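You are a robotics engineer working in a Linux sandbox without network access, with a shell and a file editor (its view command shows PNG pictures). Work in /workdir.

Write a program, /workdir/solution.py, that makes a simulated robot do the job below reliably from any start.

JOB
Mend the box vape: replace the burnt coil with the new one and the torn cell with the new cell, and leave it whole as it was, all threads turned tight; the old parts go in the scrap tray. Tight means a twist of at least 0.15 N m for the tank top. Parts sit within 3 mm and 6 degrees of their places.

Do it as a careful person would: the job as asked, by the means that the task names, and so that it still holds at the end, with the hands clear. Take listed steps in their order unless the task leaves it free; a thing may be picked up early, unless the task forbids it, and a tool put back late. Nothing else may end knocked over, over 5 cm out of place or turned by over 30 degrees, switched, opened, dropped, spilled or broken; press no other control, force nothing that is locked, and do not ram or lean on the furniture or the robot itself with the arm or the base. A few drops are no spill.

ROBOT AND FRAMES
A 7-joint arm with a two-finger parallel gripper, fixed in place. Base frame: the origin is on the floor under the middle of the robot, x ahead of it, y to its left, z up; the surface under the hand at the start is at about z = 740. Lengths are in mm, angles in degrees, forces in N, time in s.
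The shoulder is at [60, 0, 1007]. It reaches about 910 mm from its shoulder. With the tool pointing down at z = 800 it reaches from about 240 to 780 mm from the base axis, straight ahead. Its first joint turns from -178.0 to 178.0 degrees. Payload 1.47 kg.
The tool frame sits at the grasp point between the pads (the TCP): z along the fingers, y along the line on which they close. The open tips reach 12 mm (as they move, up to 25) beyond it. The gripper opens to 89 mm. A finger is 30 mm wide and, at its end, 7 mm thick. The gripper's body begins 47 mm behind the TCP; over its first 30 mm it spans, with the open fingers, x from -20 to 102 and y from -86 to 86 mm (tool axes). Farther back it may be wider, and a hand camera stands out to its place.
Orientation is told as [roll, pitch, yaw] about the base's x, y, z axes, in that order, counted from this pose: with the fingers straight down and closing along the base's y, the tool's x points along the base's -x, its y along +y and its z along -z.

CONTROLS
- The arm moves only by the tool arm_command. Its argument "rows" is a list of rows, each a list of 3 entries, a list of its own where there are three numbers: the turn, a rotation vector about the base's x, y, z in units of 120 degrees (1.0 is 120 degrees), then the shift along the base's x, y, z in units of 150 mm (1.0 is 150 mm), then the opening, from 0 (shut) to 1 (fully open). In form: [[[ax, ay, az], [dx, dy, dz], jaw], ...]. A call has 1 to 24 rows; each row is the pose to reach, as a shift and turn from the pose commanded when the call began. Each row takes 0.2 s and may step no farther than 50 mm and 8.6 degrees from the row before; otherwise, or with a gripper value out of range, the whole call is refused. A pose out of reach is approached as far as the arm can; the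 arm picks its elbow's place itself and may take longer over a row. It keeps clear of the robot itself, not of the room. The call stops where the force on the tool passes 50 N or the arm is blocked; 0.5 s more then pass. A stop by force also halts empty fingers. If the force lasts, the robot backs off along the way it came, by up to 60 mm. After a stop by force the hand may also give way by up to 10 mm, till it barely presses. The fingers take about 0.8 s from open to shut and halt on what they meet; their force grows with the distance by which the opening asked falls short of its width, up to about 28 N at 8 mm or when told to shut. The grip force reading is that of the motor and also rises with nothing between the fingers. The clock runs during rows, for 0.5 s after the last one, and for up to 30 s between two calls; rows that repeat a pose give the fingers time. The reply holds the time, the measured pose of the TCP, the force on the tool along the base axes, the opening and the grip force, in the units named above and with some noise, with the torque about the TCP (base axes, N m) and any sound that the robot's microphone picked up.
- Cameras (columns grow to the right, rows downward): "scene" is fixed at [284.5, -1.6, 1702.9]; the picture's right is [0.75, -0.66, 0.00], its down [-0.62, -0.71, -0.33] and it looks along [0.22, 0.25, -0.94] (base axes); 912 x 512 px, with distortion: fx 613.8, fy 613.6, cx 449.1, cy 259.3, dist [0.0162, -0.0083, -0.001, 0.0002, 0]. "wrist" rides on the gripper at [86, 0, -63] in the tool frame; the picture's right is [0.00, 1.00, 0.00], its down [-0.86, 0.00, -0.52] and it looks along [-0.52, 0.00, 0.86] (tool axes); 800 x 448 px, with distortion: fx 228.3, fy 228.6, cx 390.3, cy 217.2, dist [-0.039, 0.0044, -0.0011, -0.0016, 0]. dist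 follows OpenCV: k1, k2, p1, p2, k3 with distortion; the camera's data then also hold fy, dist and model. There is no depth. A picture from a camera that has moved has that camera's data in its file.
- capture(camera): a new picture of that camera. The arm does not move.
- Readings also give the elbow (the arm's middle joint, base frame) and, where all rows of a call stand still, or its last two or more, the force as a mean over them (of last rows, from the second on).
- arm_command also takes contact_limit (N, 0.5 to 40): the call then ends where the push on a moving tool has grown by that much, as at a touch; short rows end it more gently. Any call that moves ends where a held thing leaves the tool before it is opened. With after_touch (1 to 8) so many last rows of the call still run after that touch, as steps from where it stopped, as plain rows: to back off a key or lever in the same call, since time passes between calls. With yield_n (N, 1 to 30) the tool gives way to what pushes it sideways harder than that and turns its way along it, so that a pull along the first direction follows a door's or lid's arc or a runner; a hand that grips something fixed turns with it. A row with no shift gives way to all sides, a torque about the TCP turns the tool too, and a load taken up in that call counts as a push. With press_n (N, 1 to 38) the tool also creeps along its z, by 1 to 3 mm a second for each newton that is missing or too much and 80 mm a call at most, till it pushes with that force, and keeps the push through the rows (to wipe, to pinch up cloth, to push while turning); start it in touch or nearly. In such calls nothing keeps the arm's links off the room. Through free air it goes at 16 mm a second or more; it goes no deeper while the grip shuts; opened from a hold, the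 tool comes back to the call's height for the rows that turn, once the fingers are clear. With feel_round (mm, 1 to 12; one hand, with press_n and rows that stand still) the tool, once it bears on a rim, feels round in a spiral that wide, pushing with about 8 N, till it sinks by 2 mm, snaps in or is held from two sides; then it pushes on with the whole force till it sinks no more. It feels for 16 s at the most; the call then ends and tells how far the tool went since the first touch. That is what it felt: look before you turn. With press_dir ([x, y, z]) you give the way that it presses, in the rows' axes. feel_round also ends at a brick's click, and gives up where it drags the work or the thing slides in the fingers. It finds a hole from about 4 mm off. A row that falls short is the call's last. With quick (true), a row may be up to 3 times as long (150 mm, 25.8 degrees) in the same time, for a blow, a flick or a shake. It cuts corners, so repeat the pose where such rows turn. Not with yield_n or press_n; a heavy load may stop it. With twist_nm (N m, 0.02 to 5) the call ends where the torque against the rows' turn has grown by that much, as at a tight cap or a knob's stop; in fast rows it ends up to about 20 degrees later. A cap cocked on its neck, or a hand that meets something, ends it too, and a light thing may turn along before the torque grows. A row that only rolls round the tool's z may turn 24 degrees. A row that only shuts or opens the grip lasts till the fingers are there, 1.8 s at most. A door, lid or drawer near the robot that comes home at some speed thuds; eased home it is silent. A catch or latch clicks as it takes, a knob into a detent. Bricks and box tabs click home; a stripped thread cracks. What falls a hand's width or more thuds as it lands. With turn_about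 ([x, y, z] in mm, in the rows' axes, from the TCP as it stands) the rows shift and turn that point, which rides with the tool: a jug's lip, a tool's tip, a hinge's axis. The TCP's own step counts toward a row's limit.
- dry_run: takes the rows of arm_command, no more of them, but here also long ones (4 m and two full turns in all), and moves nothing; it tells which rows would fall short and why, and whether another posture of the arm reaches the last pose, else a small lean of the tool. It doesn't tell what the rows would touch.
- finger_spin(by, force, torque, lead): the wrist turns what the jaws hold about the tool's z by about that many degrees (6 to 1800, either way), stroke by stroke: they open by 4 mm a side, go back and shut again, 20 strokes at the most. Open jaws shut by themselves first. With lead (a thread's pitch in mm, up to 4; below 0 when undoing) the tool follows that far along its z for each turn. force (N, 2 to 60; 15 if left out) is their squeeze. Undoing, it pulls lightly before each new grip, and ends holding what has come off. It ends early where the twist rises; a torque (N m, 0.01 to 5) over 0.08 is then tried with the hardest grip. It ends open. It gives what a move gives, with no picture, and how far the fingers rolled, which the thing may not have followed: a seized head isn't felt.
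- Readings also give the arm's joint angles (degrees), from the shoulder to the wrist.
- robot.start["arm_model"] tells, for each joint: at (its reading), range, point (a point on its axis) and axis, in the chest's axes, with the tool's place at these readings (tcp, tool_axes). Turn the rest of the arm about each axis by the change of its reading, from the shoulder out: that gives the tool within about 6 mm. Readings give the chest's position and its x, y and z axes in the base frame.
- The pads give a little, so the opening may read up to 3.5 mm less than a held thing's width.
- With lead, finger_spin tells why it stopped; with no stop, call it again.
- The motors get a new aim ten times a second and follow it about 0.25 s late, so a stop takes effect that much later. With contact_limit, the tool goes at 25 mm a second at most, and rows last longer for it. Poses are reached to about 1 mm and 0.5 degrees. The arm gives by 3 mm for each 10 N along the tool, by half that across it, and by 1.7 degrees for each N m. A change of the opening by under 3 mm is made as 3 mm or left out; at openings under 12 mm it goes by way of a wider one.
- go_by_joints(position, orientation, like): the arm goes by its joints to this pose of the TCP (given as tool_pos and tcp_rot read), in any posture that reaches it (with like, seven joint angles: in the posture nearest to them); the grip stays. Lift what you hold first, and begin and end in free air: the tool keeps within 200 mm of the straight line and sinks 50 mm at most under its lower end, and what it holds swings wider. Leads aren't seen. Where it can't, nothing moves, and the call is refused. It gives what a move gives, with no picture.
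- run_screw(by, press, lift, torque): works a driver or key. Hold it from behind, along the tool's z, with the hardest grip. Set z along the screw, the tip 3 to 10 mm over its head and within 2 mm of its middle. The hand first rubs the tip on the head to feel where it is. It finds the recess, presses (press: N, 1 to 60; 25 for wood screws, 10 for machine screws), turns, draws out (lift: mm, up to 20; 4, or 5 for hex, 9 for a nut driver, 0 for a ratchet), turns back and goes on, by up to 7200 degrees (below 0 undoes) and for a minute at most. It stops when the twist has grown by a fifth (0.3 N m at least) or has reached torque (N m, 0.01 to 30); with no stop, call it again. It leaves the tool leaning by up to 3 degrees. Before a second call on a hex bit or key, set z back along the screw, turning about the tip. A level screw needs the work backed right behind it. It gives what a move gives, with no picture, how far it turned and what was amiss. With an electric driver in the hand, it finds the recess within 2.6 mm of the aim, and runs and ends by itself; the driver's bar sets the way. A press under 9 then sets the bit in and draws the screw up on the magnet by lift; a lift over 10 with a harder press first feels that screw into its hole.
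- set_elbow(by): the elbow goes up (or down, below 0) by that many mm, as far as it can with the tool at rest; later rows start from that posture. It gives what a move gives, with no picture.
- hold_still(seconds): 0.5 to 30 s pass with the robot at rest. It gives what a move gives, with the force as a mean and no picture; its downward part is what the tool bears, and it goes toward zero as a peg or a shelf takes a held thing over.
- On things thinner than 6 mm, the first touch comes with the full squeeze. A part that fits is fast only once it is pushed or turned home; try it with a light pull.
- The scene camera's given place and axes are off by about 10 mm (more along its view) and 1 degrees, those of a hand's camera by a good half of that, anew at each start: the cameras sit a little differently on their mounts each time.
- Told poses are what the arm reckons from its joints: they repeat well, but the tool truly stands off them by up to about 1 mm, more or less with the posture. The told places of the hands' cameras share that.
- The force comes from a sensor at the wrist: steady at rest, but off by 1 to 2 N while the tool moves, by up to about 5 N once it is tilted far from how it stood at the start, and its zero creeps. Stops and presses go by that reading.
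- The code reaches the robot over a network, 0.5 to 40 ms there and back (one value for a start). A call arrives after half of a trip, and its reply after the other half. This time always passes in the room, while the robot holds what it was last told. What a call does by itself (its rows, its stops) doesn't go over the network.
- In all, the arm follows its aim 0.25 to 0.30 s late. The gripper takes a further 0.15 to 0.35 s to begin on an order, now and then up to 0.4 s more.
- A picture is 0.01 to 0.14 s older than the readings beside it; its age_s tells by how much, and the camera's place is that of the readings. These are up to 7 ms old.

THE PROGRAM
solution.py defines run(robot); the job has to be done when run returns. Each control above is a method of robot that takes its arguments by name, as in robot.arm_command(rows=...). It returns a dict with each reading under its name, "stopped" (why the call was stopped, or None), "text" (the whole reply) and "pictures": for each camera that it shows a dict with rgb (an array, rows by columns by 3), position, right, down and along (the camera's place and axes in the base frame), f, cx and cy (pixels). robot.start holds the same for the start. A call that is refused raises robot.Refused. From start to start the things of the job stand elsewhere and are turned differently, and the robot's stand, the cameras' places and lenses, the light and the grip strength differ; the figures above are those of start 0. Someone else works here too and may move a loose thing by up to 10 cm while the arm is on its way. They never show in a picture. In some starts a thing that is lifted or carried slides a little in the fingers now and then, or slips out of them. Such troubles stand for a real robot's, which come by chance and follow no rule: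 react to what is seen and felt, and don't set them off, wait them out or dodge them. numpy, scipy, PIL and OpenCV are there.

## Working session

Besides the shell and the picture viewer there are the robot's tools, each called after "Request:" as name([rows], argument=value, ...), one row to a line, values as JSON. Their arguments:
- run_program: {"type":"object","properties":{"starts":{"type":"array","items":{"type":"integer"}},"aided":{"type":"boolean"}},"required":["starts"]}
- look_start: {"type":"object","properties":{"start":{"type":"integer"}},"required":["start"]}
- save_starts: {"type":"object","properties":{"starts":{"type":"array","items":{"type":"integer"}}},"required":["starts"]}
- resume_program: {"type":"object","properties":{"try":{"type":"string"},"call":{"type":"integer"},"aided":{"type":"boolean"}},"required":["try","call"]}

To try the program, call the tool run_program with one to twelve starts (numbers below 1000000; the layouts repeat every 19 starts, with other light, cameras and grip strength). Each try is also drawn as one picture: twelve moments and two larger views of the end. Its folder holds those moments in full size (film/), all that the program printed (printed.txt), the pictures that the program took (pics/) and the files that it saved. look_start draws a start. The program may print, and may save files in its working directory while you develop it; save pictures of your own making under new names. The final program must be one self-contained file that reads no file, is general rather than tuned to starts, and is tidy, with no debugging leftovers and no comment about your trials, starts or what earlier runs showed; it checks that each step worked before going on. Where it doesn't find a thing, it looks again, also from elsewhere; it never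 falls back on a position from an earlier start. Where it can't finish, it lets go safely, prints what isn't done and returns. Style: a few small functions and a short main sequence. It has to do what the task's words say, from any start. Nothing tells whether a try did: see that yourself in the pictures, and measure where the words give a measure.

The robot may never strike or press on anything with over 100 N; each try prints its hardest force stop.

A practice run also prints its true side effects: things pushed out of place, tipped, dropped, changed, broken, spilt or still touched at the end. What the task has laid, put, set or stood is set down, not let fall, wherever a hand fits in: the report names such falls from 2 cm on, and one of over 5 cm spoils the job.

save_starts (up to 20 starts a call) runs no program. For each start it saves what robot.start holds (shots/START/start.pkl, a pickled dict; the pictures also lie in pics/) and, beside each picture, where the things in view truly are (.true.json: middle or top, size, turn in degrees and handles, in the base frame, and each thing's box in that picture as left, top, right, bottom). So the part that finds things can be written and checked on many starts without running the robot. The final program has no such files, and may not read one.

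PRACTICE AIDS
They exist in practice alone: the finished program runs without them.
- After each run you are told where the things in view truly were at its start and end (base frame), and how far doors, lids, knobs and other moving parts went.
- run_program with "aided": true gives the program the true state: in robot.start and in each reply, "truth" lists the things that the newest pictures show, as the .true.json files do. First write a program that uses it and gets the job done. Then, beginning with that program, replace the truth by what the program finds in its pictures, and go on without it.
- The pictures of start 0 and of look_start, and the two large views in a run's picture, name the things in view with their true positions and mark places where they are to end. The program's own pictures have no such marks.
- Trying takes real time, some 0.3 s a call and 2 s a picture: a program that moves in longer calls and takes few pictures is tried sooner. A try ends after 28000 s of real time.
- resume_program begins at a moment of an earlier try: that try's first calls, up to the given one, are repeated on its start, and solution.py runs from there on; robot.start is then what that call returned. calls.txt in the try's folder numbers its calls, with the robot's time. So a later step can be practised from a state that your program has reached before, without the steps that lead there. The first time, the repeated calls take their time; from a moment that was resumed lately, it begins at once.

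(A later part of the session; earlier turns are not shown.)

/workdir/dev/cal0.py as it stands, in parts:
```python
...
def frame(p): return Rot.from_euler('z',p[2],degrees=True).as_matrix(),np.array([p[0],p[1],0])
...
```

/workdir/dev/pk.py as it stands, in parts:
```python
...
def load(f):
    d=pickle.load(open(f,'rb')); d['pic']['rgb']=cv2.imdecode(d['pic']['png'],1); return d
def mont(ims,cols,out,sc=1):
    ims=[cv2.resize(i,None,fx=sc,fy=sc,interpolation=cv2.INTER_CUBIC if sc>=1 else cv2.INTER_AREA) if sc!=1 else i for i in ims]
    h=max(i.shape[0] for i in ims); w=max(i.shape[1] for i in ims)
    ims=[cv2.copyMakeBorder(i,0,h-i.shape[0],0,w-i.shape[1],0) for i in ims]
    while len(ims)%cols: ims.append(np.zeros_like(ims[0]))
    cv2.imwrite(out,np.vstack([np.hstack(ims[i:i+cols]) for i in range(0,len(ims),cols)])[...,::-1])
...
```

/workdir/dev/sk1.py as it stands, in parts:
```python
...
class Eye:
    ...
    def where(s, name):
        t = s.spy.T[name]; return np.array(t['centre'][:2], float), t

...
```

View /tmp/a.png

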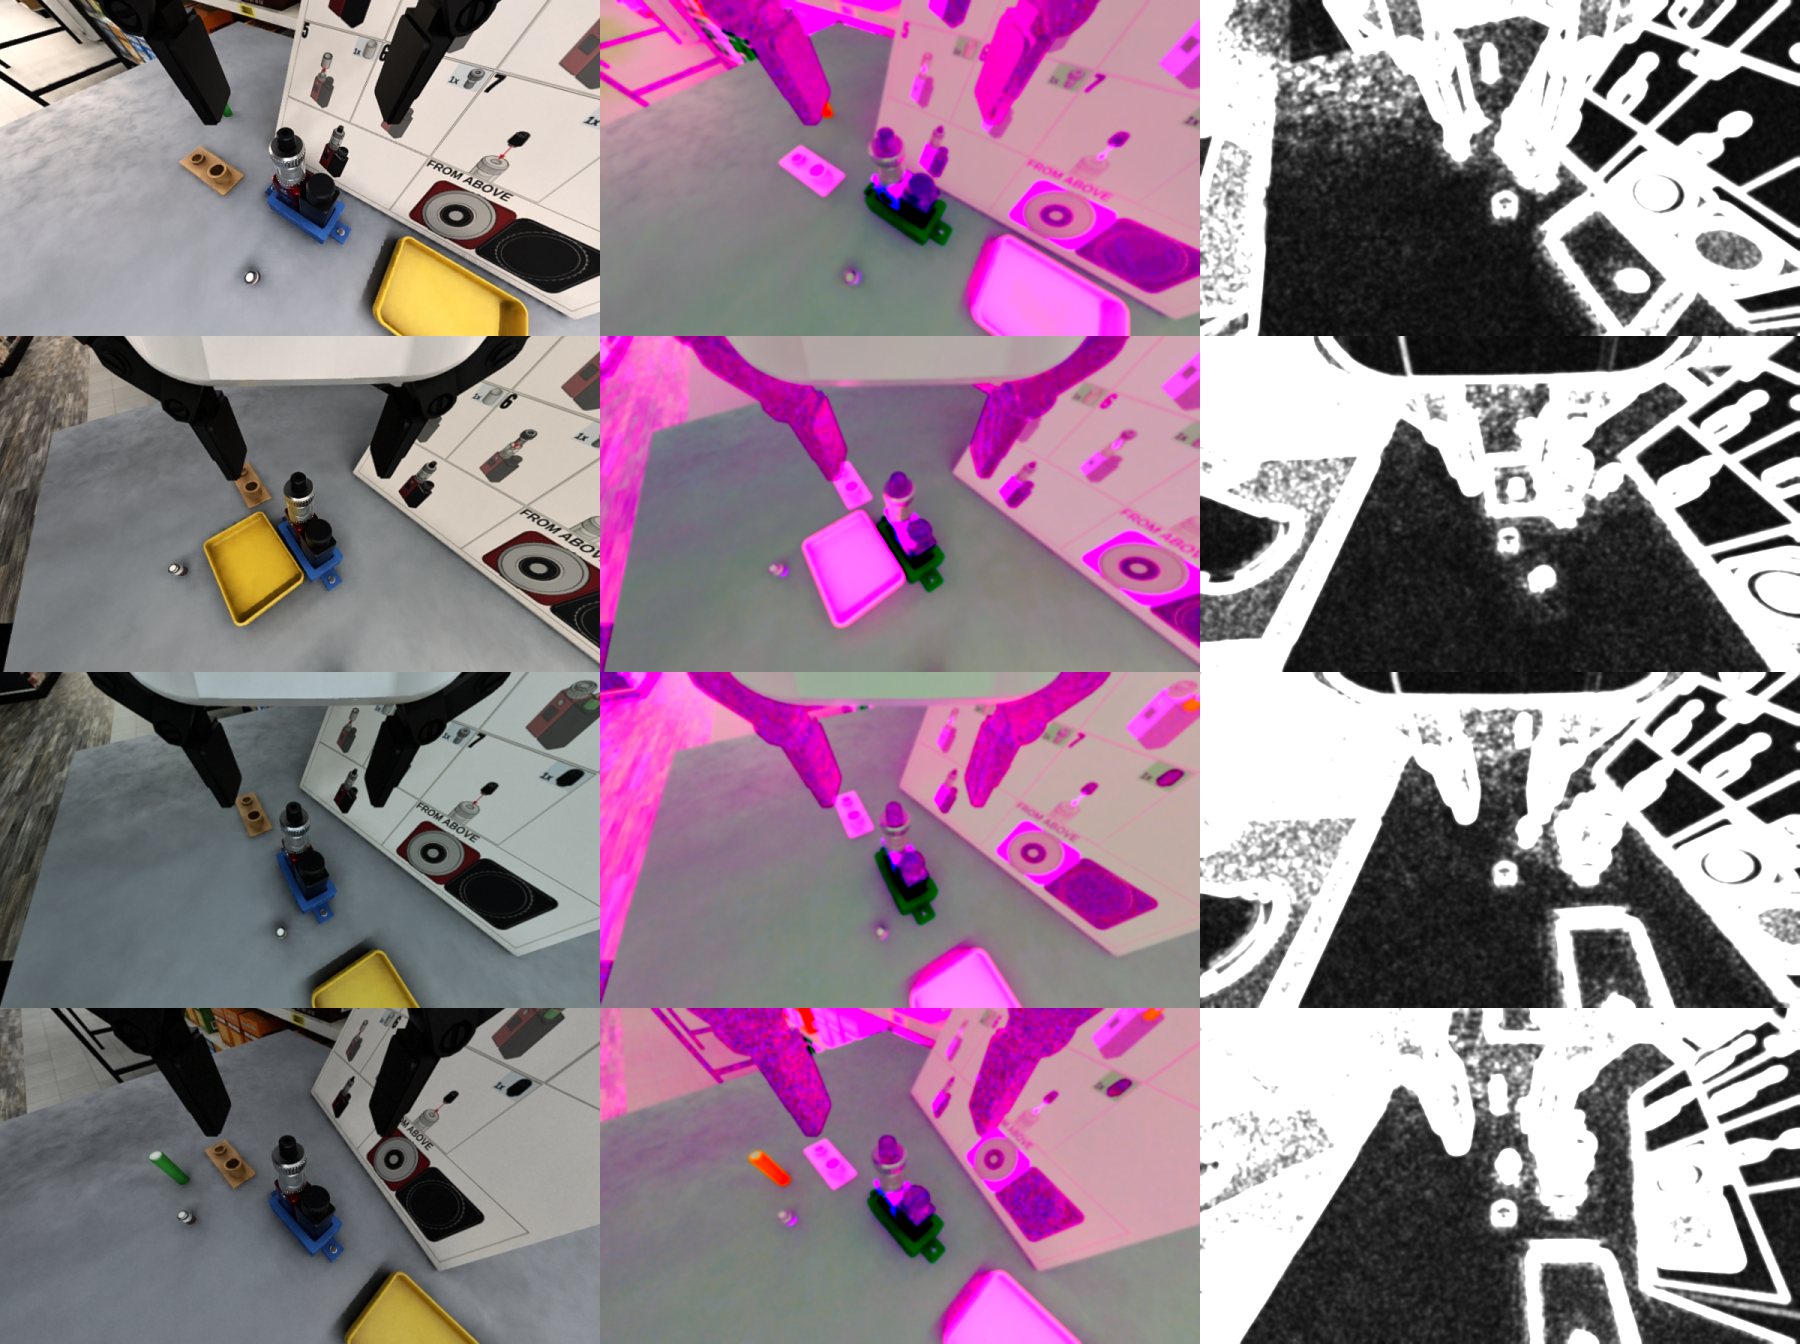

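```bash
cd /workdir/dev; cat > slides.py <<'EOF'
import pickle,glob,sys,numpy as np
from scipy.spatial.transform import Rotation as Rot
DIA={'tank top':30,'tank glass':30,'cell cap':27.5,'burnt coil':13,'torn cell':18,'new coil':13,'new cell':18}
for f in sorted(glob.glob(f'../runs/{sys.argv[1]}_start*/trace.pkl')):
    cur=None;out=[]
    for c,name,t,p,r,w,F,M,tr in pickle.load(open(f,'rb')):
        R=Rot.from_euler('xyz',r,degrees=True).as_matrix()@np.diag([-1.,1,-1])
        loc={n:R.T@(np.array(v[0])-p) for n,v in tr.items() if n in DIA}
        if cur and abs(w-DIA[cur[0]])>1.5:
            L=np.array(cur[1])
            if len(L)>3 and cur[3]-cur[2]>20: out.append(f'{cur[0][-5:]}:{np.ptp(L[:,0]):.0f}/{np.ptp(L[:,2]):.1f}')
            cur=None
        if not cur:
            k=[n for n in loc if abs(DIA[n]-w)<1 and abs(loc[n][1])<3 and np.hypot(loc[n][0],loc[n][2]-25)<25]
            if k: cur=[min(k,key=lambda n:np.hypot(loc[n][0],loc[n][2]-28)),[],p[2],p[2]]
        if cur and cur[0] in loc: cur[1].append(loc[cur[0]]); cur[2]=min(cur[2],p[2]); cur[3]=max(cur[3],p[2])
    print(f.split('/')[2][4:],*out)
EOF
python slides.py 026; grep -h -A3 -i 'left the tool' ../runs/026_start6/calls.txt | head -5; python - <<'EOF'
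import pickle
T=pickle.load(open('/workdir/runs/026_start6/trace.pkl','rb')); print([t[8].get('burnt coil') for t in T[-6:]])
EOF
```

```text
start10 k top:1/1.2 glass:1/0.6  coil:1/0.9
start11 k top:1/1.0 glass:1/0.8  coil:1/0.8  coil:1/1.2 glass:0/0.6 k top:1/1.1 l cap:1/1.0  cell:1/0.9  cell:0/0.9 l cap:1/0.5
start12 k top:1/1.0 glass:1/0.4  coil:1/0.9  coil:1/1.1 glass:1/1.0 k top:1/0.9 l cap:1/1.3  cell:1/0.8  cell:1/1.0 l cap:1/0.7
start13 k top:1/0.9 glass:1/0.7  coil:1/0.7  coil:1/0.7 glass:1/0.5 k top:1/0.9 l cap:1/1.2  cell:1/0.9  cell:1/1.0 l cap:1/1.0
start14 k top:1/1.0 glass:1/0.4  coil:0/0.4  coil:1/0.9 glass:1/1.1 k top:1/0.8 l cap:1/1.2  cell:1/0.9
start15 k top:1/0.7 glass:1/0.8  coil:1/0.5  coil:1/1.0 glass:1/0.8 k top:1/1.0 l cap:1/1.1  cell:1/0.9  cell:1/1.1 l cap:1/1.1
start17 k top:1/1.1 glass:1/0.7  coil:1/0.8  coil:1/0.4 glass:1/0.4 k top:1/1.2 l cap:1/1.0  cell:1/0.8  cell:1/1.0 l cap:2/0.7
start18 k top:0/0.7 glass:1/0.6  coil:1/0.7  coil:1/0.6 glass:1/1.5 k top:1/0.9 l cap:1/1.0  cell:1/0.6  cell:1/1.0 l cap:1/1.2
start3 k top:1/1.0 glass:1/0.6  coil:1/1.0  coil:1/0.8 glass:1/0.9 k top:1/1.1 l cap:1/1.1  cell:1/1.0  cell:1/1.0 l cap:1/0.8
start4 k top:1/0.6 glass:0/0.6  coil:1/1.0  coil:0/0.3 glass:0/0.4 k top:1/1.1 l cap:1/1.9  cell:1/1.0  cell:1/1.1 l cap:1/1.0
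start6 k top:1/1.0 glass:1/0.5  coil:0/0.3
start7 k top:1/2.0 glass:0/1.0  coil:0/0.4  coil:1/0.6 glass:1/0.5 k top:1/0.8 l cap:1/1.3  cell:1/1.0  cell:1/1.0 l cap:1/1.0
[([545.0, -271.0, 760.0], 126, 71.0), ([545.0, -273.0, 760.0], 141, 77.0), None, None, None, None]
```

```bash
cd /workdir/dev; cat > p1_vision.py <<'EOF'
"""Mend the box vape: a new coil and a new cell go in, the old ones go to the scrap tray.

Lengths are in mm, angles in degrees, forces in N and torques in N m, in the base frame.
"""
from collections import namedtuple

import cv2
import numpy as np
from scipy import ndimage
from scipy.spatial.transform import Rotation

TABLE = 740.0
UP = np.array([0.0, 0.0, 1.0])


class Trouble(Exception):
    """A step did not work."""


# ---------------------------------------------------------------------------- geometry

def heading(angle):
    angle = np.radians(angle)
    return np.stack([np.cos(angle), np.sin(angle), 0 * angle], -1)


def bearing(vector):
    return np.degrees(np.arctan2(vector[1], vector[0]))


def unit(vector):
    return vector / (np.linalg.norm(vector, axis=-1, keepdims=True) + 1e-9)


def at(place, z):
    return np.array([place[0], place[1], z], float)


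def apart(a, b):
    """Distance seen from above."""
    return np.hypot(a[..., 0] - b[..., 0], a[..., 1] - b[..., 1])


def about_z(angle):
    return Rotation.from_euler("z", angle, degrees=True).as_matrix()


def block(*spans, step):
    """Points that fill a box, given its span along each axis."""
    axes = [np.linspace(low, high, int(np.ceil((high - low) / step)) + 1) for low, high in spans]
    return np.stack(np.meshgrid(*axes, indexing="ij"), -1).reshape(-1, len(spans))


def climb(score, start, spread, samples=48, rounds=10):
    """The parameters near start with the best score, by a search that narrows round by round."""
    random = np.random.default_rng(0)
    best, spread = np.array(start, float), np.diag(spread)
    for _ in range(rounds):
        steps = random.normal(size=(samples // 2, len(best)))
        steps = np.vstack([steps, -steps])
        good = steps[np.argsort(-score(best + steps @ spread.T))[:samples // 6]]
        best = best + spread @ good.mean(0)
        spread = spread @ np.linalg.cholesky(0.7 * good.T @ good / len(good) + 0.15 * np.eye(len(best)))
    return best


# ---------------------------------------------------------------------------- pictures

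# Lightness, red-green and yellow-blue as logarithms relative to the table, and the spread of each.
PAINTS = {
    "table": ((-0.2, 0.0, 0.0), (0.7, 0.05, 0.045)),
    "clear": ((-0.2, -0.02, 0.0), (0.4, 0.06, 0.06)),
    "white": ((0.25, 0.04, 0.08), (0.45, 0.1, 0.1)),
    "steel": ((-0.7, 0.0, 0.0), (0.5, 0.15, 0.15)),
    "black": ((-2.1, 0.0, 0.0), (0.6, 0.17, 0.17)),
    "burnt": ((-1.9, 0.45, 0.5), (0.55, 0.3, 0.5)),
    "red": ((-1.2, 0.8, 0.35), (0.7, 0.4, 0.3)),
    "pink": ((-0.3, 0.8, 0.1), (0.5, 0.25, 0.2)),
    "green": ((-0.65, -0.9, 0.5), (0.45, 0.3, 0.25)),
    "blue": ((-0.7, -0.7, -0.95), (0.7, 0.35, 0.4)),
    "yellow": ((-0.1, 0.3, 1.45), (0.7, 0.2, 0.45)),
    "wood": ((-0.35, 0.4, 0.65), (0.6, 0.15, 0.2)),
}


def blur(image, sigma):
    return cv2.GaussianBlur(image, (0, 0), sigma)


def likeness(tone, paint):
    """How much like a paint the tones are, from 0 to 1."""
    middle, spread = np.float32(PAINTS[paint])
    return np.exp(-0.5 * (((tone - middle) / spread) ** 2).sum(-1))


def look_up(image, pixels, outside=0):
    pixels = np.float32(pixels)
    count = pixels.size // 2
    rows = np.resize(pixels, (count // 1000 + 1, 1000, 2))
    values = cv2.remap(image, rows, None, cv2.INTER_LINEAR, borderValue=(outside,) * 3)
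    return values.reshape(-1, *image.shape[2:])[:count].reshape(pixels.shape[:-1] + image.shape[2:])


class View:
    """A picture, with its edges, its tones and where it shows bare table."""

    def __init__(self, picture, mount=np.zeros(6)):
        self.lens = np.array([[picture["f"], 0, picture["cx"]], [0, picture["fy"], picture["cy"]], [0, 0, 1]])
        self.told_place = np.array(picture["position"], float)
        self.told_axes = np.array([picture["right"], picture["down"], picture["along"]], float)
        self.remount(mount)
        rgb = np.float32(cv2.undistort(picture["rgb"], self.lens, np.array(picture["dist"])))

        down, right = np.gradient(blur(rgb, 0.7), axis=(0, 1))
        across, along, both = (right ** 2).sum(2), (down ** 2).sum(2), (right * down).sum(2)
        strongest = cv2.dilate(across + along, np.ones((3, 3))) + 4 * np.median(across + along) + 1
        self.edges = np.dstack([along - across, -2 * both]) / np.float32(strongest)[..., None]
        self.soft_edges = 2 * blur(self.edges, 2)

        tone = np.log(rgb + 8) @ np.float32([[1 / 3, 1, 0.5], [1 / 3, -1, 0.5], [1 / 3, 0, -1]])
        light, smooth = tone[..., 0], blur(tone, 1.5)
        calm = blur(np.abs(blur(light, 0.8) - blur(light, 2.5)), 1.5) < 0.012
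        greys = smooth[calm & (light > 3.8) & (np.abs(smooth[..., 1:]).max(2) < 0.35)]
        table = np.median(greys[greys[:, 2] <= np.percentile(greys[:, 2], 55)], 0)
        self.tone = tone - table
        self.bare = np.float32(calm & (likeness(smooth - table, "table") > 0.4))

    def remount(self, mount):
        """Correct the camera's told pose by a shift and a turn in its own axes."""
        self.place = self.told_place + mount[:3] @ self.told_axes
        self.axes = Rotation.from_rotvec(mount[3:], degrees=True).as_matrix().T @ self.told_axes

    def pixels(self, points):
        rays = np.float32(points - self.place) @ np.float32(self.lens @ self.axes).T
        return rays[..., :2] / np.maximum(rays[..., 2:], 1)

    def shows(self, points, paint):
        return likeness(look_up(self.tone, self.pixels(points), outside=9), paint)

    def shows_table(self, points):
        return look_up(self.bare, self.pixels(points)) > 0.5

    def follows(self, points, tangents, soft=False):
        """How well the picture's edges run along the tangents, from -1 to 1."""
        pixels = self.pixels(points)
        u, v = np.moveaxis(self.pixels(points + tangents) - pixels, -1, 0)
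        edges = look_up(self.soft_edges if soft else self.edges, pixels)
        return (edges[..., 0] * (u * u - v * v) + edges[..., 1] * 2 * u * v) / (u * u + v * v + 1e-6)


# ---------------------------------------------------------------------------- the parts

def circle(radius, z, count):
    """Points on a level circle, each with its tangent."""
    angles = np.arange(count) * 360 / count
    return np.stack([radius * heading(angles) + z * UP, heading(angles + 90)], 1)


class Part:
    """A turned part. Heights count from its foot.

    profile and marks are (height, radius) of its corners and of its other rings; paints are
    (height, radius, paint). bite is where the fingertips hold it. In the vape it stands at
    station along the stand, with its foot at seat, and is free once lifted by depth.
    """

    def __init__(self, name, profile, marks, paints, bite, station, seat, depth):
        self.name, self.bite, self.station, self.seat, self.depth = name, bite, station, seat, depth
        self.heights, self.radii = np.array(profile, float).T
        self.height, self.radius = self.heights[-1], self.radii.max()
        middle = self.height / 2
        edges = [circle(r, h - middle, int(6 + 1.5 * r)) for h, r in profile + marks]
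        for h in np.arange(1, self.height, 2.5):
            edges += [[[(0, side * self.radius_at(h), h - middle), UP]] for side in (-1, 1)]
        self.edges = np.concatenate(edges)
        self.spots = [(circle(r, h - middle, 8)[:, 0], paint) for h, r, paint in paints]
        self.edges_seen = self.seen(self.edges[:, 0])
        self.spots_seen = [self.seen(0.97 * points + 0.03 * points * UP, margin=True) for points, _ in self.spots]

    def radius_at(self, height):
        return np.interp(height, self.heights, self.radii, left=0, right=0)

    def seen(self, points, margin=False):
        """Which points the part itself leaves in sight, from each elevation in steps of 10."""
        sights = heading(np.arange(-90, 91, 10))[:, [0, 2, 1]]
        rays = points[:, None] + sights[:, None, None] * np.arange(2, 70.0)[:, None]
        inside = np.hypot(rays[..., 0], rays[..., 1]) < self.radius_at(rays[..., 2] + self.height / 2) - 0.4
        return ~inside.any(-1)

    def match(self, views, poses, soft=False):
        """How well the views show the part at each pose (x, y, z of its middle, heading, slope)."""
        middles, axes = poses[:, None, :3], axis_of(poses)
        pick = slice(None, None, 3 if soft else 1)
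        scores = []
        for view in views:
            sights = unit(view.place - poses[:, :3])
            sides = unit(np.cross(axes, sights))
            frames = np.stack([np.cross(sides, axes), sides, axes], 1)
            row = np.round(np.degrees(np.arcsin((sights * axes).sum(1))) / 10).astype(int) + 9
            edges, seen = self.edges[pick], self.edges_seen[row][:, pick]
            outline = (view.follows(middles + edges[:, 0] @ frames, edges[:, 1] @ frames, soft) * seen).sum(1)
            colour = sum((view.shows(middles + points @ frames, paint) * shown[row]).sum(1)
                         for (points, paint), shown in zip(self.spots, self.spots_seen))
            colour = colour / sum(shown[row].sum(1) for shown in self.spots_seen)
            scores.append(np.sqrt(np.maximum(outline / seen.sum(1), 0) * colour))
        return np.sort(scores, 0)[len(views) // 3:].mean(0)


def axis_of(pose):
    """The direction from a part's foot to its top."""
    slope = np.radians(pose[..., 4:])
    return heading(pose[..., 3]) * np.cos(slope) + UP * np.sin(slope)


COIL_SHAPE = [(0, 6.3), (22, 6.5), (24, 4)], [(5, 6.5), (11.5, 6.5), (19, 6.5)]
CELL_SHAPE = [(0, 9), (65, 9)], [(65, 6.8), (65, 3.7)]
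TOP = Part("tank top", [(0, 9.3), (12, 9.3), (13, 6), (26.5, 6), (27, 15), (37, 15), (39.5, 13), (40, 8), (53.5, 6.4)],
           [(53.5, 2.8)], [(6, 9.3, "steel"), (32, 15, "steel"), (44, 7.5, "black"), (50, 7, "black")],
           bite=28, station=-18, seat=835.5, depth=25)
GLASS = Part("tank glass", [(0, 15), (30, 15)], [(0, 12), (30, 12)], [(8, 15, "clear"), (22, 15, "clear")],
             bite=9, station=-18, seat=830, depth=19)
CAP = Part("cell cap", [(0, 14), (18.5, 14), (21, 12.2)], [], [(4, 14, "black"), (15, 14, "black"), (21, 9, "black")],
           bite=4, station=18, seat=821, depth=15)
OLD_COIL = Part("burnt coil", *COIL_SHAPE, [(3, 6.5, "red"), (8, 6.5, "burnt"), (20, 6.5, "burnt")],
                bite=10.5, station=-18, seat=825, depth=8)
NEW_COIL = Part("new coil", *COIL_SHAPE, [(3, 6.5, "red"), (8, 6.5, "steel"), (15, 6.5, "white"), (24, 2, "white")],
                bite=10.5, station=-18, seat=825, depth=8)
OLD_CELL = Part("torn cell", *CELL_SHAPE, [(h, 9, "pink") for h in (5, 20, 35)] + [(65, 5.3, "white")],
                bite=51.5, station=18, seat=771, depth=49)
NEW_CELL = Part("new cell", *CELL_SHAPE, [(h, 9, "green") for h in (5, 32, 60)] + [(65, 5.3, "white")],
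                bite=51.5, station=18, seat=771, depth=49)


def refine(views, part, pose, spread):
    """The pose near the given one that fits the views best, and its score."""
    for soft, scale in ((True, 1), (False, 0.3)):
        pose = climb(lambda poses: part.match(views, poses, soft), pose, np.multiply(spread, scale))
    return pose, part.match(views, pose[None])[0]


def search(views, part, places):
    """The best pose of the part, standing, upside down or lying, at any of the places."""
    rests = [(0, 90), (0, -90)] + [(angle, 0) for angle in range(0, 360, 30)]
    poses = np.array([np.column_stack([places[:, :2], np.tile(
        [TABLE + 1 + (part.height / 2 if slope else part.radius), angle, slope], (len(places), 1))])
        for angle, slope in rests])
    scores = np.array([part.match(views, row, soft=True) for row in poses])
    found = []
    for _ in range(6):
        rest, index = np.unravel_index(scores.argmax(), scores.shape)
        pose = poses[rest, index]
        found.append(refine(views, part, pose, [2.5, 2.5, 2, 0, 0] if rest < 2 else [3, 3, 2, 12, 4]))
        alike = axis_of(poses[:, 0]) @ axis_of(pose) > 0.8
        scores[alike[:, None] & (apart(places, pose) < 20)] = -1
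    return max(found, key=lambda result: result[1])


# ---------------------------------------------------------------------------- the vape in its stand

STAND_BOXES = [(46.1, 27.1, TABLE, 768.8), (67.9, 12, TABLE, 743.2), (35.7, 14.9, 768.8, 818.7)]
VAPE_ROUNDS = [(18, 13.9, 820, 838.4), (18, 12.2, 838, 841.3), (-18, 15.1, 820, 869.9), (-18, 7.9, 868, 872.5),
               (-18, 6.3, 872, 886.6), (-18, 2.8, 885, 886.6)]


def vape_edges(eye):
    """The edges of the stand and the whole vape that can be seen from a point, in the stand's axes."""
    edges = [circle(r, top, int(6 + 1.7 * r)) + [[x, 0, 0], [0, 0, 0]] for x, r, _, top in VAPE_ROUNDS]
    for length, width, z in [(a, b, top) for a, b, _, top in STAND_BOXES] + [(*STAND_BOXES[0][:2], TABLE)]:
        for side in (-1, 1):
            edges += [[[(x, side * width, z), (1, 0, 0)] for x in np.arange(3 - length, length - 2, 3.5)],
                      [[(side * length, y, z), (0, 1, 0)] for y in np.arange(3 - width, width - 2, 3.5)]]
    edges = np.concatenate(edges)
    x, y, z = (edges[:, :1] + unit(eye - edges[:, :1]) * np.arange(1.5, 150, 1.5)[:, None]).T
    solids = [((abs(x) < a - 0.3) & (abs(y) < b - 0.3), low, top) for a, b, low, top in STAND_BOXES]
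    solids += [(np.hypot(x - middle, y) < r - 0.3, low, top) for middle, r, low, top in VAPE_ROUNDS]
    return edges[~np.any([inside & (z > low) & (z < top - 0.3) for inside, low, top in solids], axis=(0, 1))]


def sight_stand(view, around, reach):
    """Roughly where one view shows the blue stand on bare table, or None."""
    size = int(reach / 2) + 1
    grid = block((-reach, reach), (-reach, reach), (765, 765), step=4).reshape(size, size, 3) + at(around, 0)
    blue, bare = view.shows(grid, "blue") > 0.3, view.shows_table(grid)
    amount = np.minimum(cv2.blur(np.float32(blue), (25, 25)), 0.2)
    score = amount * cv2.blur(np.float32(bare), (45, 45)) * (abs(apart(grid, 0 * UP) - 560) < 280)
    if score.max() < 0.02:
        return None
    return grid[blue & (apart(grid, grid.reshape(-1, 3)[score.argmax()]) < 90)].mean(0)


def fit_vape(views, around):
    """The vape's x, y and heading (tank to cell), the camera's mount, and the score of that fit."""
    grid = block((-100, 100), (-100, 100), (0, 0), step=2) + at(around, 0)
    blue = grid[sum(view.shows(grid + 760 * UP, "blue") > 0.2 for view in views) >= 3]
    if len(blue) < 50:
        return None, None, 0
    middle = blue.mean(0)
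    along = np.linalg.svd(blue - middle, full_matrices=False)[2][0]
    red = sum(view.shows(grid + 810 * UP, "red") for view in views) * (apart(grid, middle) < 45)
    start = bearing(-along * np.sign(red @ (grid - middle) @ along))
    wires = [vape_edges((view.place - middle) @ about_z(start)) for view in views]
    mount_spread = np.array([5, 5, 5, 0.6, 0.6, 0.6])

    def score(fit, soft):
        total = 0
        for view, edges in zip(views, wires):
            view.remount(fit[3:])
            edges = edges @ about_z(fit[2]).T
            total += view.follows(edges[:, 0] + at(fit, 0), edges[:, 1], soft).mean()
        return total / len(views) - 3e-4 * ((fit[3:] / mount_spread) ** 2).sum()

    fit = np.r_[middle[:2], start, np.zeros(6)]
    for soft, scale in ((True, 1), (True, 0.4), (False, 0.15)):
        fit = climb(lambda fits: np.array([score(each, soft) for each in fits]), fit,
                    np.r_[2, 2, 3, mount_spread] * scale, samples=96, rounds=15)
    return fit[:3], fit[3:], score(fit, False)
EOF
cat > t1.py <<'EOF'
from p1_vision import *; from pk import *; import time,json
RUNS=[f'../runs/026_start{s}' for s in (3,4,6,7,10,11,12,13,14,15,17,18)]+[f'../runs/025_start{s}' for s in (19,20,27)]
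g,H=pickle.load(open('ref.pkl','rb'))
np.set_printoptions(suppress=True,linewidth=200)
if __name__=='__main__':
    E=[]
    for s in range(38):
        st=pickle.load(open(f'../shots/{s}/start.pkl','rb')); v=View(st['pictures']['scene']); p=sight_stand(v,np.zeros(3),840)
        t=json.load(open(glob.glob(f'../shots/{s}/pics/*scene.true.json')[0])); t=t if isinstance(t,list) else t.get('things',t)
        c=[x for x in t if x['name'] in('cell cap','tank top','box vape')]
        E.append(-1 if p is None else round(min(apart(p,np.array(x['centre'])) for x in c)) if c else -2)
    print(E)
    for r in RUNS:
        D=[load(f) for f in sorted(glob.glob(r+'/v*_survey.pkl'))]; t0=time.time(); V=[View(d['pic']) for d in D]
        hi=glob.glob(r+'/v*_high.pkl'); p=sight_stand(View(load(hi[0])['pic']),H[r]+25,200) if hi else H[r][:3]
        f,m,s=fit_vape(V,p); print(r[-8:],(p[:2]-H[r][:2]).round(0),(np.r_[f,m]-H[r]).round(2),round(s,3),round(time.time()-t0,1))
EOF
python t1.py
```

```text
[3, 7, 22, 40, 16, 19, 15, 10, 24, 10, 29, 8, 24, 14, 17, 5, 43, 31, 9, 22, 21, 24, 8, 14, 20, 29, 19, 15, 24, 13, 12, 5, 10, 10, 17, 34, 11, 25]
6_start3 [-17.  -7.] [-0.08  0.04 -0.9   1.06 -0.03  0.44 -0.02 -0.38  0.7 ] 0.526 2.3
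6_start4 [-11. -16.] [-0.04  0.   -0.   -0.15 -0.14  0.1  -0.06  0.04 -0.01] 0.559 2.2
6_start6 [ -3. -15.] [  1.03 -12.92  -1.64  -7.64   7.97   2.46  -0.1   -0.2    1.7 ] 0.192 2.2
6_start7 [ -6. -30.] [-0.01  0.08 -0.18  0.16 -0.23  0.52 -0.07 -0.05  0.12] 0.529 2.3
_start10 [-12. -17.] [-0.02 -0.02  0.27 -0.35 -0.55 -0.24 -0.19  0.11 -0.2 ] 0.536 2.5
_start11 [ -6. -24.] [ 0.02  0.03 -0.78  1.04  0.13  0.55  0.02 -0.38  0.69] 0.552 2.3
_start12 [ -4. -15.] [ 0.02 -0.07 -2.73  4.44 -0.3   0.32 -0.22 -1.52  2.33] 0.494 2.2
_start13 [-12. -11.] [ 0.04 -0.01  0.36 -0.49  0.42  0.74  0.11  0.18 -0.31] 0.536 2.1
_start14 [-11. -16.] [ 0.14 -0.02 -1.68  2.61 -0.9  -0.3  -0.25 -0.85  1.48] 0.499 2.3
_start15 [-15. -18.] [-0.06  0.01  0.61 -1.17  0.03  0.22 -0.    0.42 -0.52] 0.516 2.1
_start17 [ -4. -23.] [ 0.01  0.01  0.45 -0.73  0.31  0.55  0.08  0.27 -0.45] 0.524 2.0
_start18 [-12. -14.] [ 0.07 -0.03 -0.24  0.57  0.31  1.02  0.11 -0.19  0.23] 0.522 2.0
_start19 [0. 0.] [-0.01  0.03 -1.29  2.03  0.19  0.47  0.04 -0.67  1.11] 0.542 2.0
_start20 [0. 0.] [ 0.03 -0.05 -0.87  1.1  -0.3   0.02 -0.11 -0.36  0.75] 0.498 2.0
_start27 [0. 0.] [-0.01 -0.05 -0.76  1.34 -0.22  0.35 -0.07 -0.47  0.74] 0.523 1.9
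```

```bash
cd /workdir/dev; python - <<'EOF'
s=open('p1_vision.py').read()
a=s.index('def fit_vape')
s=s[:a]+'''def fit_vape(views, around):
    """The vape's x, y and heading (tank to cell), the camera's mount, and the score of that fit."""
    grid = block((-100, 100), (-100, 100), (0, 0), step=2) + at(around, 0)
    blue = grid[sum(view.shows(grid + 755 * UP, "blue") > 0.1 for view in views) >= 2]
    if len(blue) < 50:
        return None, None, 0
    middle = blue.mean(0)
    along = np.linalg.svd(blue - middle, full_matrices=False)[2][0]
    red = sum(view.shows(grid + 810 * UP, "red") for view in views) * (apart(grid, middle) < 45)
    angle = bearing(-along * np.sign(red @ (grid - middle) @ along))
    wires = [vape_edges((view.place - middle) @ about_z(angle)) for view in views]
    start, spread = np.r_[middle[:2], angle, np.zeros(6)], np.array([4, 4, 3, 5, 5, 5, 0.5, 0.5, 0.5])
    print('init',start[:3].round(1),end=' ')

    def score(steps, soft):
        fit, total = start + steps * spread, 0
        for view, edges in zip(views, wires):
            view.remount(fit[3:])
            edges = edges @ about_z(fit[2]).T
            total += view.follows(edges[:, 0] + at(fit, 0), edges[:, 1], soft).mean()
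        return total / len(views) - 5e-4 * (steps[3:] ** 2).sum()

    steps = climb(lambda tries: np.array([score(each, True) for each in tries]), np.zeros(9), np.ones(9), 240, 15)
    for soft in (True, False):
        steps = optimize.minimize(lambda each: -score(each, soft), steps, jac="3-point",
                                  options={"finite_diff_rel_step": None, "maxiter": 60}).x if 0 else optimize.fmin_bfgs(
            lambda each: -score(each, soft), steps, lambda x: np.array([score(x - d, soft) - score(x + d, soft) for d in 0.03 * np.eye(9)]) / 0.06, maxiter=60, disp=False)
    fit = start + steps * spread
    return fit[:3], fit[3:], score(steps, False)
'''
s=s.replace('from scipy import ndimage','from scipy import ndimage, optimize')
open('p1_vision.py','w').write(s)
t=open('t1.py').read().replace('for s in range(38)','for s in range(0)').replace("(p[:2]-H[r][:2]).round(0),","H[r][:3].round(),")
open('t1.py','w').write(t)
EOF
python t1.py
```

```text
[]
init [ 620.2 -178.3  -90.7] 6_start3 [ 620. -176.  -90.] [-0.04  0.04  0.07 -0.54  0.05  0.46  0.    0.17 -0.17] 0.525 3.1
init [619.7 122.7 -89.6] 6_start4 [620. 125. -90.] [-0.05 -0.   -0.05 -0.46 -0.23 -0.09 -0.1   0.14 -0.01] 0.559 3.4
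init [570.4  71.4 -92.3] 6_start6 [570.  75. -89.] [-0.01  0.04 -1.59  2.19 -0.07  0.11 -0.12 -0.75  1.43] 0.513 3.5
init [571.   70.9 -88.8] 6_start7 [570.  75. -90.] [-0.02  0.09  0.35 -0.17 -0.38  0.52 -0.11  0.07 -0.3 ] 0.529 2.5
init [670.9 172.  -88.3] _start10 [670. 174. -90.] [-0.02 -0.01  0.15 -0.27 -0.75 -0.39 -0.25  0.08 -0.09] 0.535 2.7
init [620.2 323.5 -87.8] _start11 [620. 325. -90.] [ 0.01  0.04 -0.52  0.67  0.06  0.44  0.   -0.25  0.5 ] 0.549 3.0
init [570.6  70.8 -89.1] _start12 [570.  75. -90.] [-0.02 -0.03  0.16 -0.8   0.06  0.71  0.02  0.28 -0.33] 0.516 2.5
init [570.1 122.7 -90.2] _start13 [570. 125. -90.] [ 0.05  0.   -0.21  0.36 -0.02  0.36 -0.02 -0.1   0.22] 0.533 3.2
init [570.9 222.1 -88.4] _start14 [570. 224. -90.] [ 0.1  -0.01  0.45 -0.5   0.06  0.24 -0.01  0.18 -0.31] 0.518 3.4
init [620.6 170.7 -90.9] _start15 [620. 174. -90.] [-0.05  0.02  0.12 -0.34  0.07  0.17  0.02  0.13 -0.04] 0.526 3.3
init [495.8 453.  -46.3] _start17 [492. 457. -45.] [ 0.03 -0.03 -0.64  0.89  0.22  0.57  0.07 -0.29  0.44] 0.53 2.8
init [570.7  71.8 -89.6] _start18 [570.  75. -90.] [ 0.06 -0.01  0.02 -0.07  0.12  0.86  0.05  0.01  0.04] 0.519 3.2
init [569.6 173.7 -90.4] _start19 [570. 175. -90.] [-0.01  0.05 -0.76  1.07 -0.04  0.32 -0.02 -0.37  0.68] 0.542 2.9
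init [670.4  72.7 -89.1] _start20 [670.  75. -90.] [ 0.03 -0.02  0.37 -0.9  -0.29  0.02 -0.11  0.3  -0.29] 0.498 2.9
init [494.9 452.9 -46.9] _start27 [491. 456. -45.] [-0.02 -0.03 -0.74  1.2  -0.35  0.2  -0.11 -0.42  0.69] 0.525 3.0
```

```bash
cd /workdir/dev; python - <<'EOF'
s=open('p1_vision.py').read()
a=s.index("    for soft in (True, False):\n        steps = optimize.minimize"); b=s.index("    fit = start + steps * spread\n    return fit[:3]")
s=s[:a]+'''    for soft in (True, False):
        steps = optimize.fmin_bfgs(lambda each: -score(each, soft), steps, maxiter=60, disp=False, fprime=lambda each: np.array(
            [score(each - step, soft) - score(each + step, soft) for step in 0.03 * np.eye(9)]) / 0.06)
'''+s[b:]
s=s.replace("    print('init',start[:3].round(1),end=' ')\n","")
s+='''

# ---------------------------------------------------------------------------- the map

CELL = 4  # edge of a square of the map


def within(mask):
    """How far each square lies inside the mask."""
    return ndimage.distance_transform_edt(mask) * CELL


def largest(mask):
    labels, _ = ndimage.label(mask)
    return (labels == np.bincount(labels[mask], minlength=1).argmax()) & mask


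class Map:
    """What some views show of the table round a place: where it is bare, the tray, and how high things stand."""

    def __init__(self, views, middle):
        self.views = views
        self.grid = block((-400, 400), (-400, 400), (TABLE, TABLE), step=CELL).reshape(201, 201, 3) + at(middle, 0)
        self.bare = largest(np.any([view.shows_table(self.grid) for view in views], 0))
        rim = np.any([view.shows_table(self.grid + 20 * UP) for view in views], 0)
        self.tray_floor = largest((self.share(["yellow"], 4) > 0) & (self.share(["yellow"], 20) > 0) & ~self.bare & ~rim)
        self.tray = ndimage.binary_fill_holes(self.tray_floor)
        self.low = self.tray | (self.share(["wood", "blue"], 5) >= 0.5)
        tall = within(self.share(["green", "pink", "black"], 46) <= 0.5) < 9
        # What is wide and of no known colour may be a leaning leaflet.
        self.heights = np.where(tall, 70, 30).clip(1.4 * within(~self.bare & ~self.low), 270) * ~self.bare
        self.heights[(within(self.tray_floor) > 8) & ~tall] = 4

    def share(self, paints, height):
        """The share of the views that show one of the paints at a height over each square."""
        return np.mean([np.any([view.shows(self.grid + height * UP, paint) > 0.15 for paint in paints], 0)
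                        for view in self.views], 0)

    def read(self, layer, points):
        index = np.clip(np.round((points[..., :2] - self.grid[0, 0, :2]) / CELL).astype(int), 0, 200)
        return layer[index[..., 0], index[..., 1]]

    def places(self, near, radius):
        """Where something that is no table, and no wider than a part, could be."""
        wanted = ~self.bare & (within(~self.bare & ~self.low) < 35) & (apart(self.grid, near) < radius)
        return self.grid[wanted & (within(self.tray_floor) < 12)]
'''
open('p1_vision.py','w').write(s)
EOF
cat > t2.py <<'EOF'
from t1 import *
ims=[]
for r in RUNS:
    D=[load(f) for f in sorted(glob.glob(r+'/v*_survey.pkl'))]; V=[View(d['pic'],H[r][3:]) for d in D]; t0=time.time(); M=Map(V,H[r]); T=D[-1]['truth']
    im=cv2.applyColorMap((M.heights.clip(0,150)*1.7).astype(np.uint8),cv2.COLORMAP_TURBO)[...,::-1].copy(); im[M.bare]=128; im[M.tray&(M.heights!=4)]=(255,255,0)
    ims.append(lab(cv2.resize(im[::-1,::-1],None,fx=1.8,fy=1.8,interpolation=cv2.INTER_NEAREST),r[-7:]))
    P=M.places(H[r],360); P=P[apart(P,H[r])>45]; o=f'{r[-7:]} {len(P)}'
    for part in (NEW_COIL,NEW_CELL)+((OLD_COIL,OLD_CELL,CAP,GLASS,TOP) if len(ims)<=6 else ()):
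        p,s=search(V,part,P); c=np.array(T[part.name]['centre']) if part.name in T else np.zeros(3)
        o+=f' | {part.name} {s:.2f} '+(f'{(p[:3]-c).round(1)} {p[4]:.0f} d{apart(c,H[r]):.0f}' if 'new' in part.name else f'{(p[:2]-H[r][:2]).round()}')
    print(o,round(time.time()-t0),flush=True)
mont(ims,5,'/tmp/a.png')
EOF
python t2.py
```

```text
_start3 4205 | new coil 0.45 [ 0.3 -0.  -0.8] 90 d104 | new cell 0.30 [  -6.4 -387.8  -15.9] -6 d264 | burnt coil 0.33 [73. 13.] | torn cell 0.29 [  75. -136.] | cell cap nan [ 54. -78.] | tank glass nan [ 54. -78.] | tank top 0.37 [-103.    7.] 11
_start4 3895 | new coil 0.51 [ 1.  -1.8  2. ] 90 d243 | new cell 0.59 [-0.7  0.1  0.6] 90 d187 | burnt coil 0.31 [167.  66.] | torn cell 0.43 [-113.  149.] | cell cap 0.35 [173.  61.] | tank glass 0.44 [-100.  170.] | tank top 0.34 [14. 59.] 12
_start6 4036 | new coil 0.47 [-1.  -1.3 -0.1] 90 d149 | new cell 0.51 [ 0.5 -0.   0.4] 90 d99 | burnt coil 0.23 [124. -30.] | torn cell 0.41 [-47. -87.] | cell cap 0.39 [128. -96.] | tank glass 0.36 [-122.   96.] | tank top 0.33 [114.  15.] 13
_start7 3799 | new coil 0.44 [-0.4 -0.  -0.1] 90 d189 | new cell 0.51 [-0.2 -0.1  1. ] 90 d169 | burnt coil 0.21 [203. -37.] | torn cell 0.35 [ -63. -157.] | cell cap 0.44 [190. -31.] | tank glass 0.41 [-146.   72.] | tank top 0.34 [189. 106.] 11
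start10 4086 | new coil 0.44 [ 0.3  0.2 -1.4] 90 d96 | new cell 0.51 [ 0.4 -1.1  0.1] 90 d158 | burnt coil 0.24 [-83.  93.] | torn cell 0.38 [-108.  113.] | cell cap nan [-86.  57.] | tank glass 0.28 [-110.   66.] | tank top 0.27 [-13.  95.] 11
start11 3802 | new coil 0.49 [0.6 0.7 1.7] 90 d198 | new cell 0.53 [ 0.1 -0.2  0.6] 90 d84 | burnt coil 0.23 [-30. 198.] | torn cell 0.43 [-55.  63.] | cell cap 0.26 [ 152. -145.] | tank glass 0.41 [-51.  60.] | tank top 0.32 [-55.  64.] 11
start12 4308 | new coil 0.51 [ 1.  -0.9  0.8] 90 d289 | new cell 0.56 [0.1 0.2 0.4] 90 d149 3
start13 3910 | new coil 0.36 [ 241.1 -109.8   -0.4] 17 d82 | new cell 0.26 [ 297.1 -537.7  -16.6] -5 d332 3
start14 3656 | new coil 0.37 [-0.3 -2.3  2.6] 90 d89 | new cell 0.27 [ 205.2 -396.9  -14.8] -1 d340 3
start15 4512 | new coil 0.37 [ 1.6 -0.8 -0.1] 90 d232 | new cell 0.36 [ 1.8  0.  -0.2] 90 d261 3
start17 4276 | new coil 0.49 [ 1.5 -0.1 -0.2] 90 d167 | new cell 0.57 [0.8 0.5 0.2] 90 d216 3
start18 4260 | new coil 0.45 [ 0.2 -1.9  1.2] 90 d245 | new cell 0.46 [-0.4 -0.1  0.6] 90 d87 3
start19 3747 | new coil 0.47 [-0.1  0.   0.6] 90 d147 | new cell 0.56 [-0.6  1.   1.1] 90 d182 3
start20 4605 | new coil 0.42 [ 0.6 -0.5 -0.4] 90 d94 | new cell 0.53 [ 0.2 -1.6  0.7] 90 d234 3
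start27 4518 | new coil 0.48 [ 0.6 -0.1  0.4] 90 d176 | new cell 0.51 [ 0.3 -0.1  0.3] 90 d86 3/workdir/dev/p1_vision.py:204: RuntimeWarning: invalid value encountered in divide
  colour = colour / sum(shown[row].sum(1) for shown in self.spots_seen)
```

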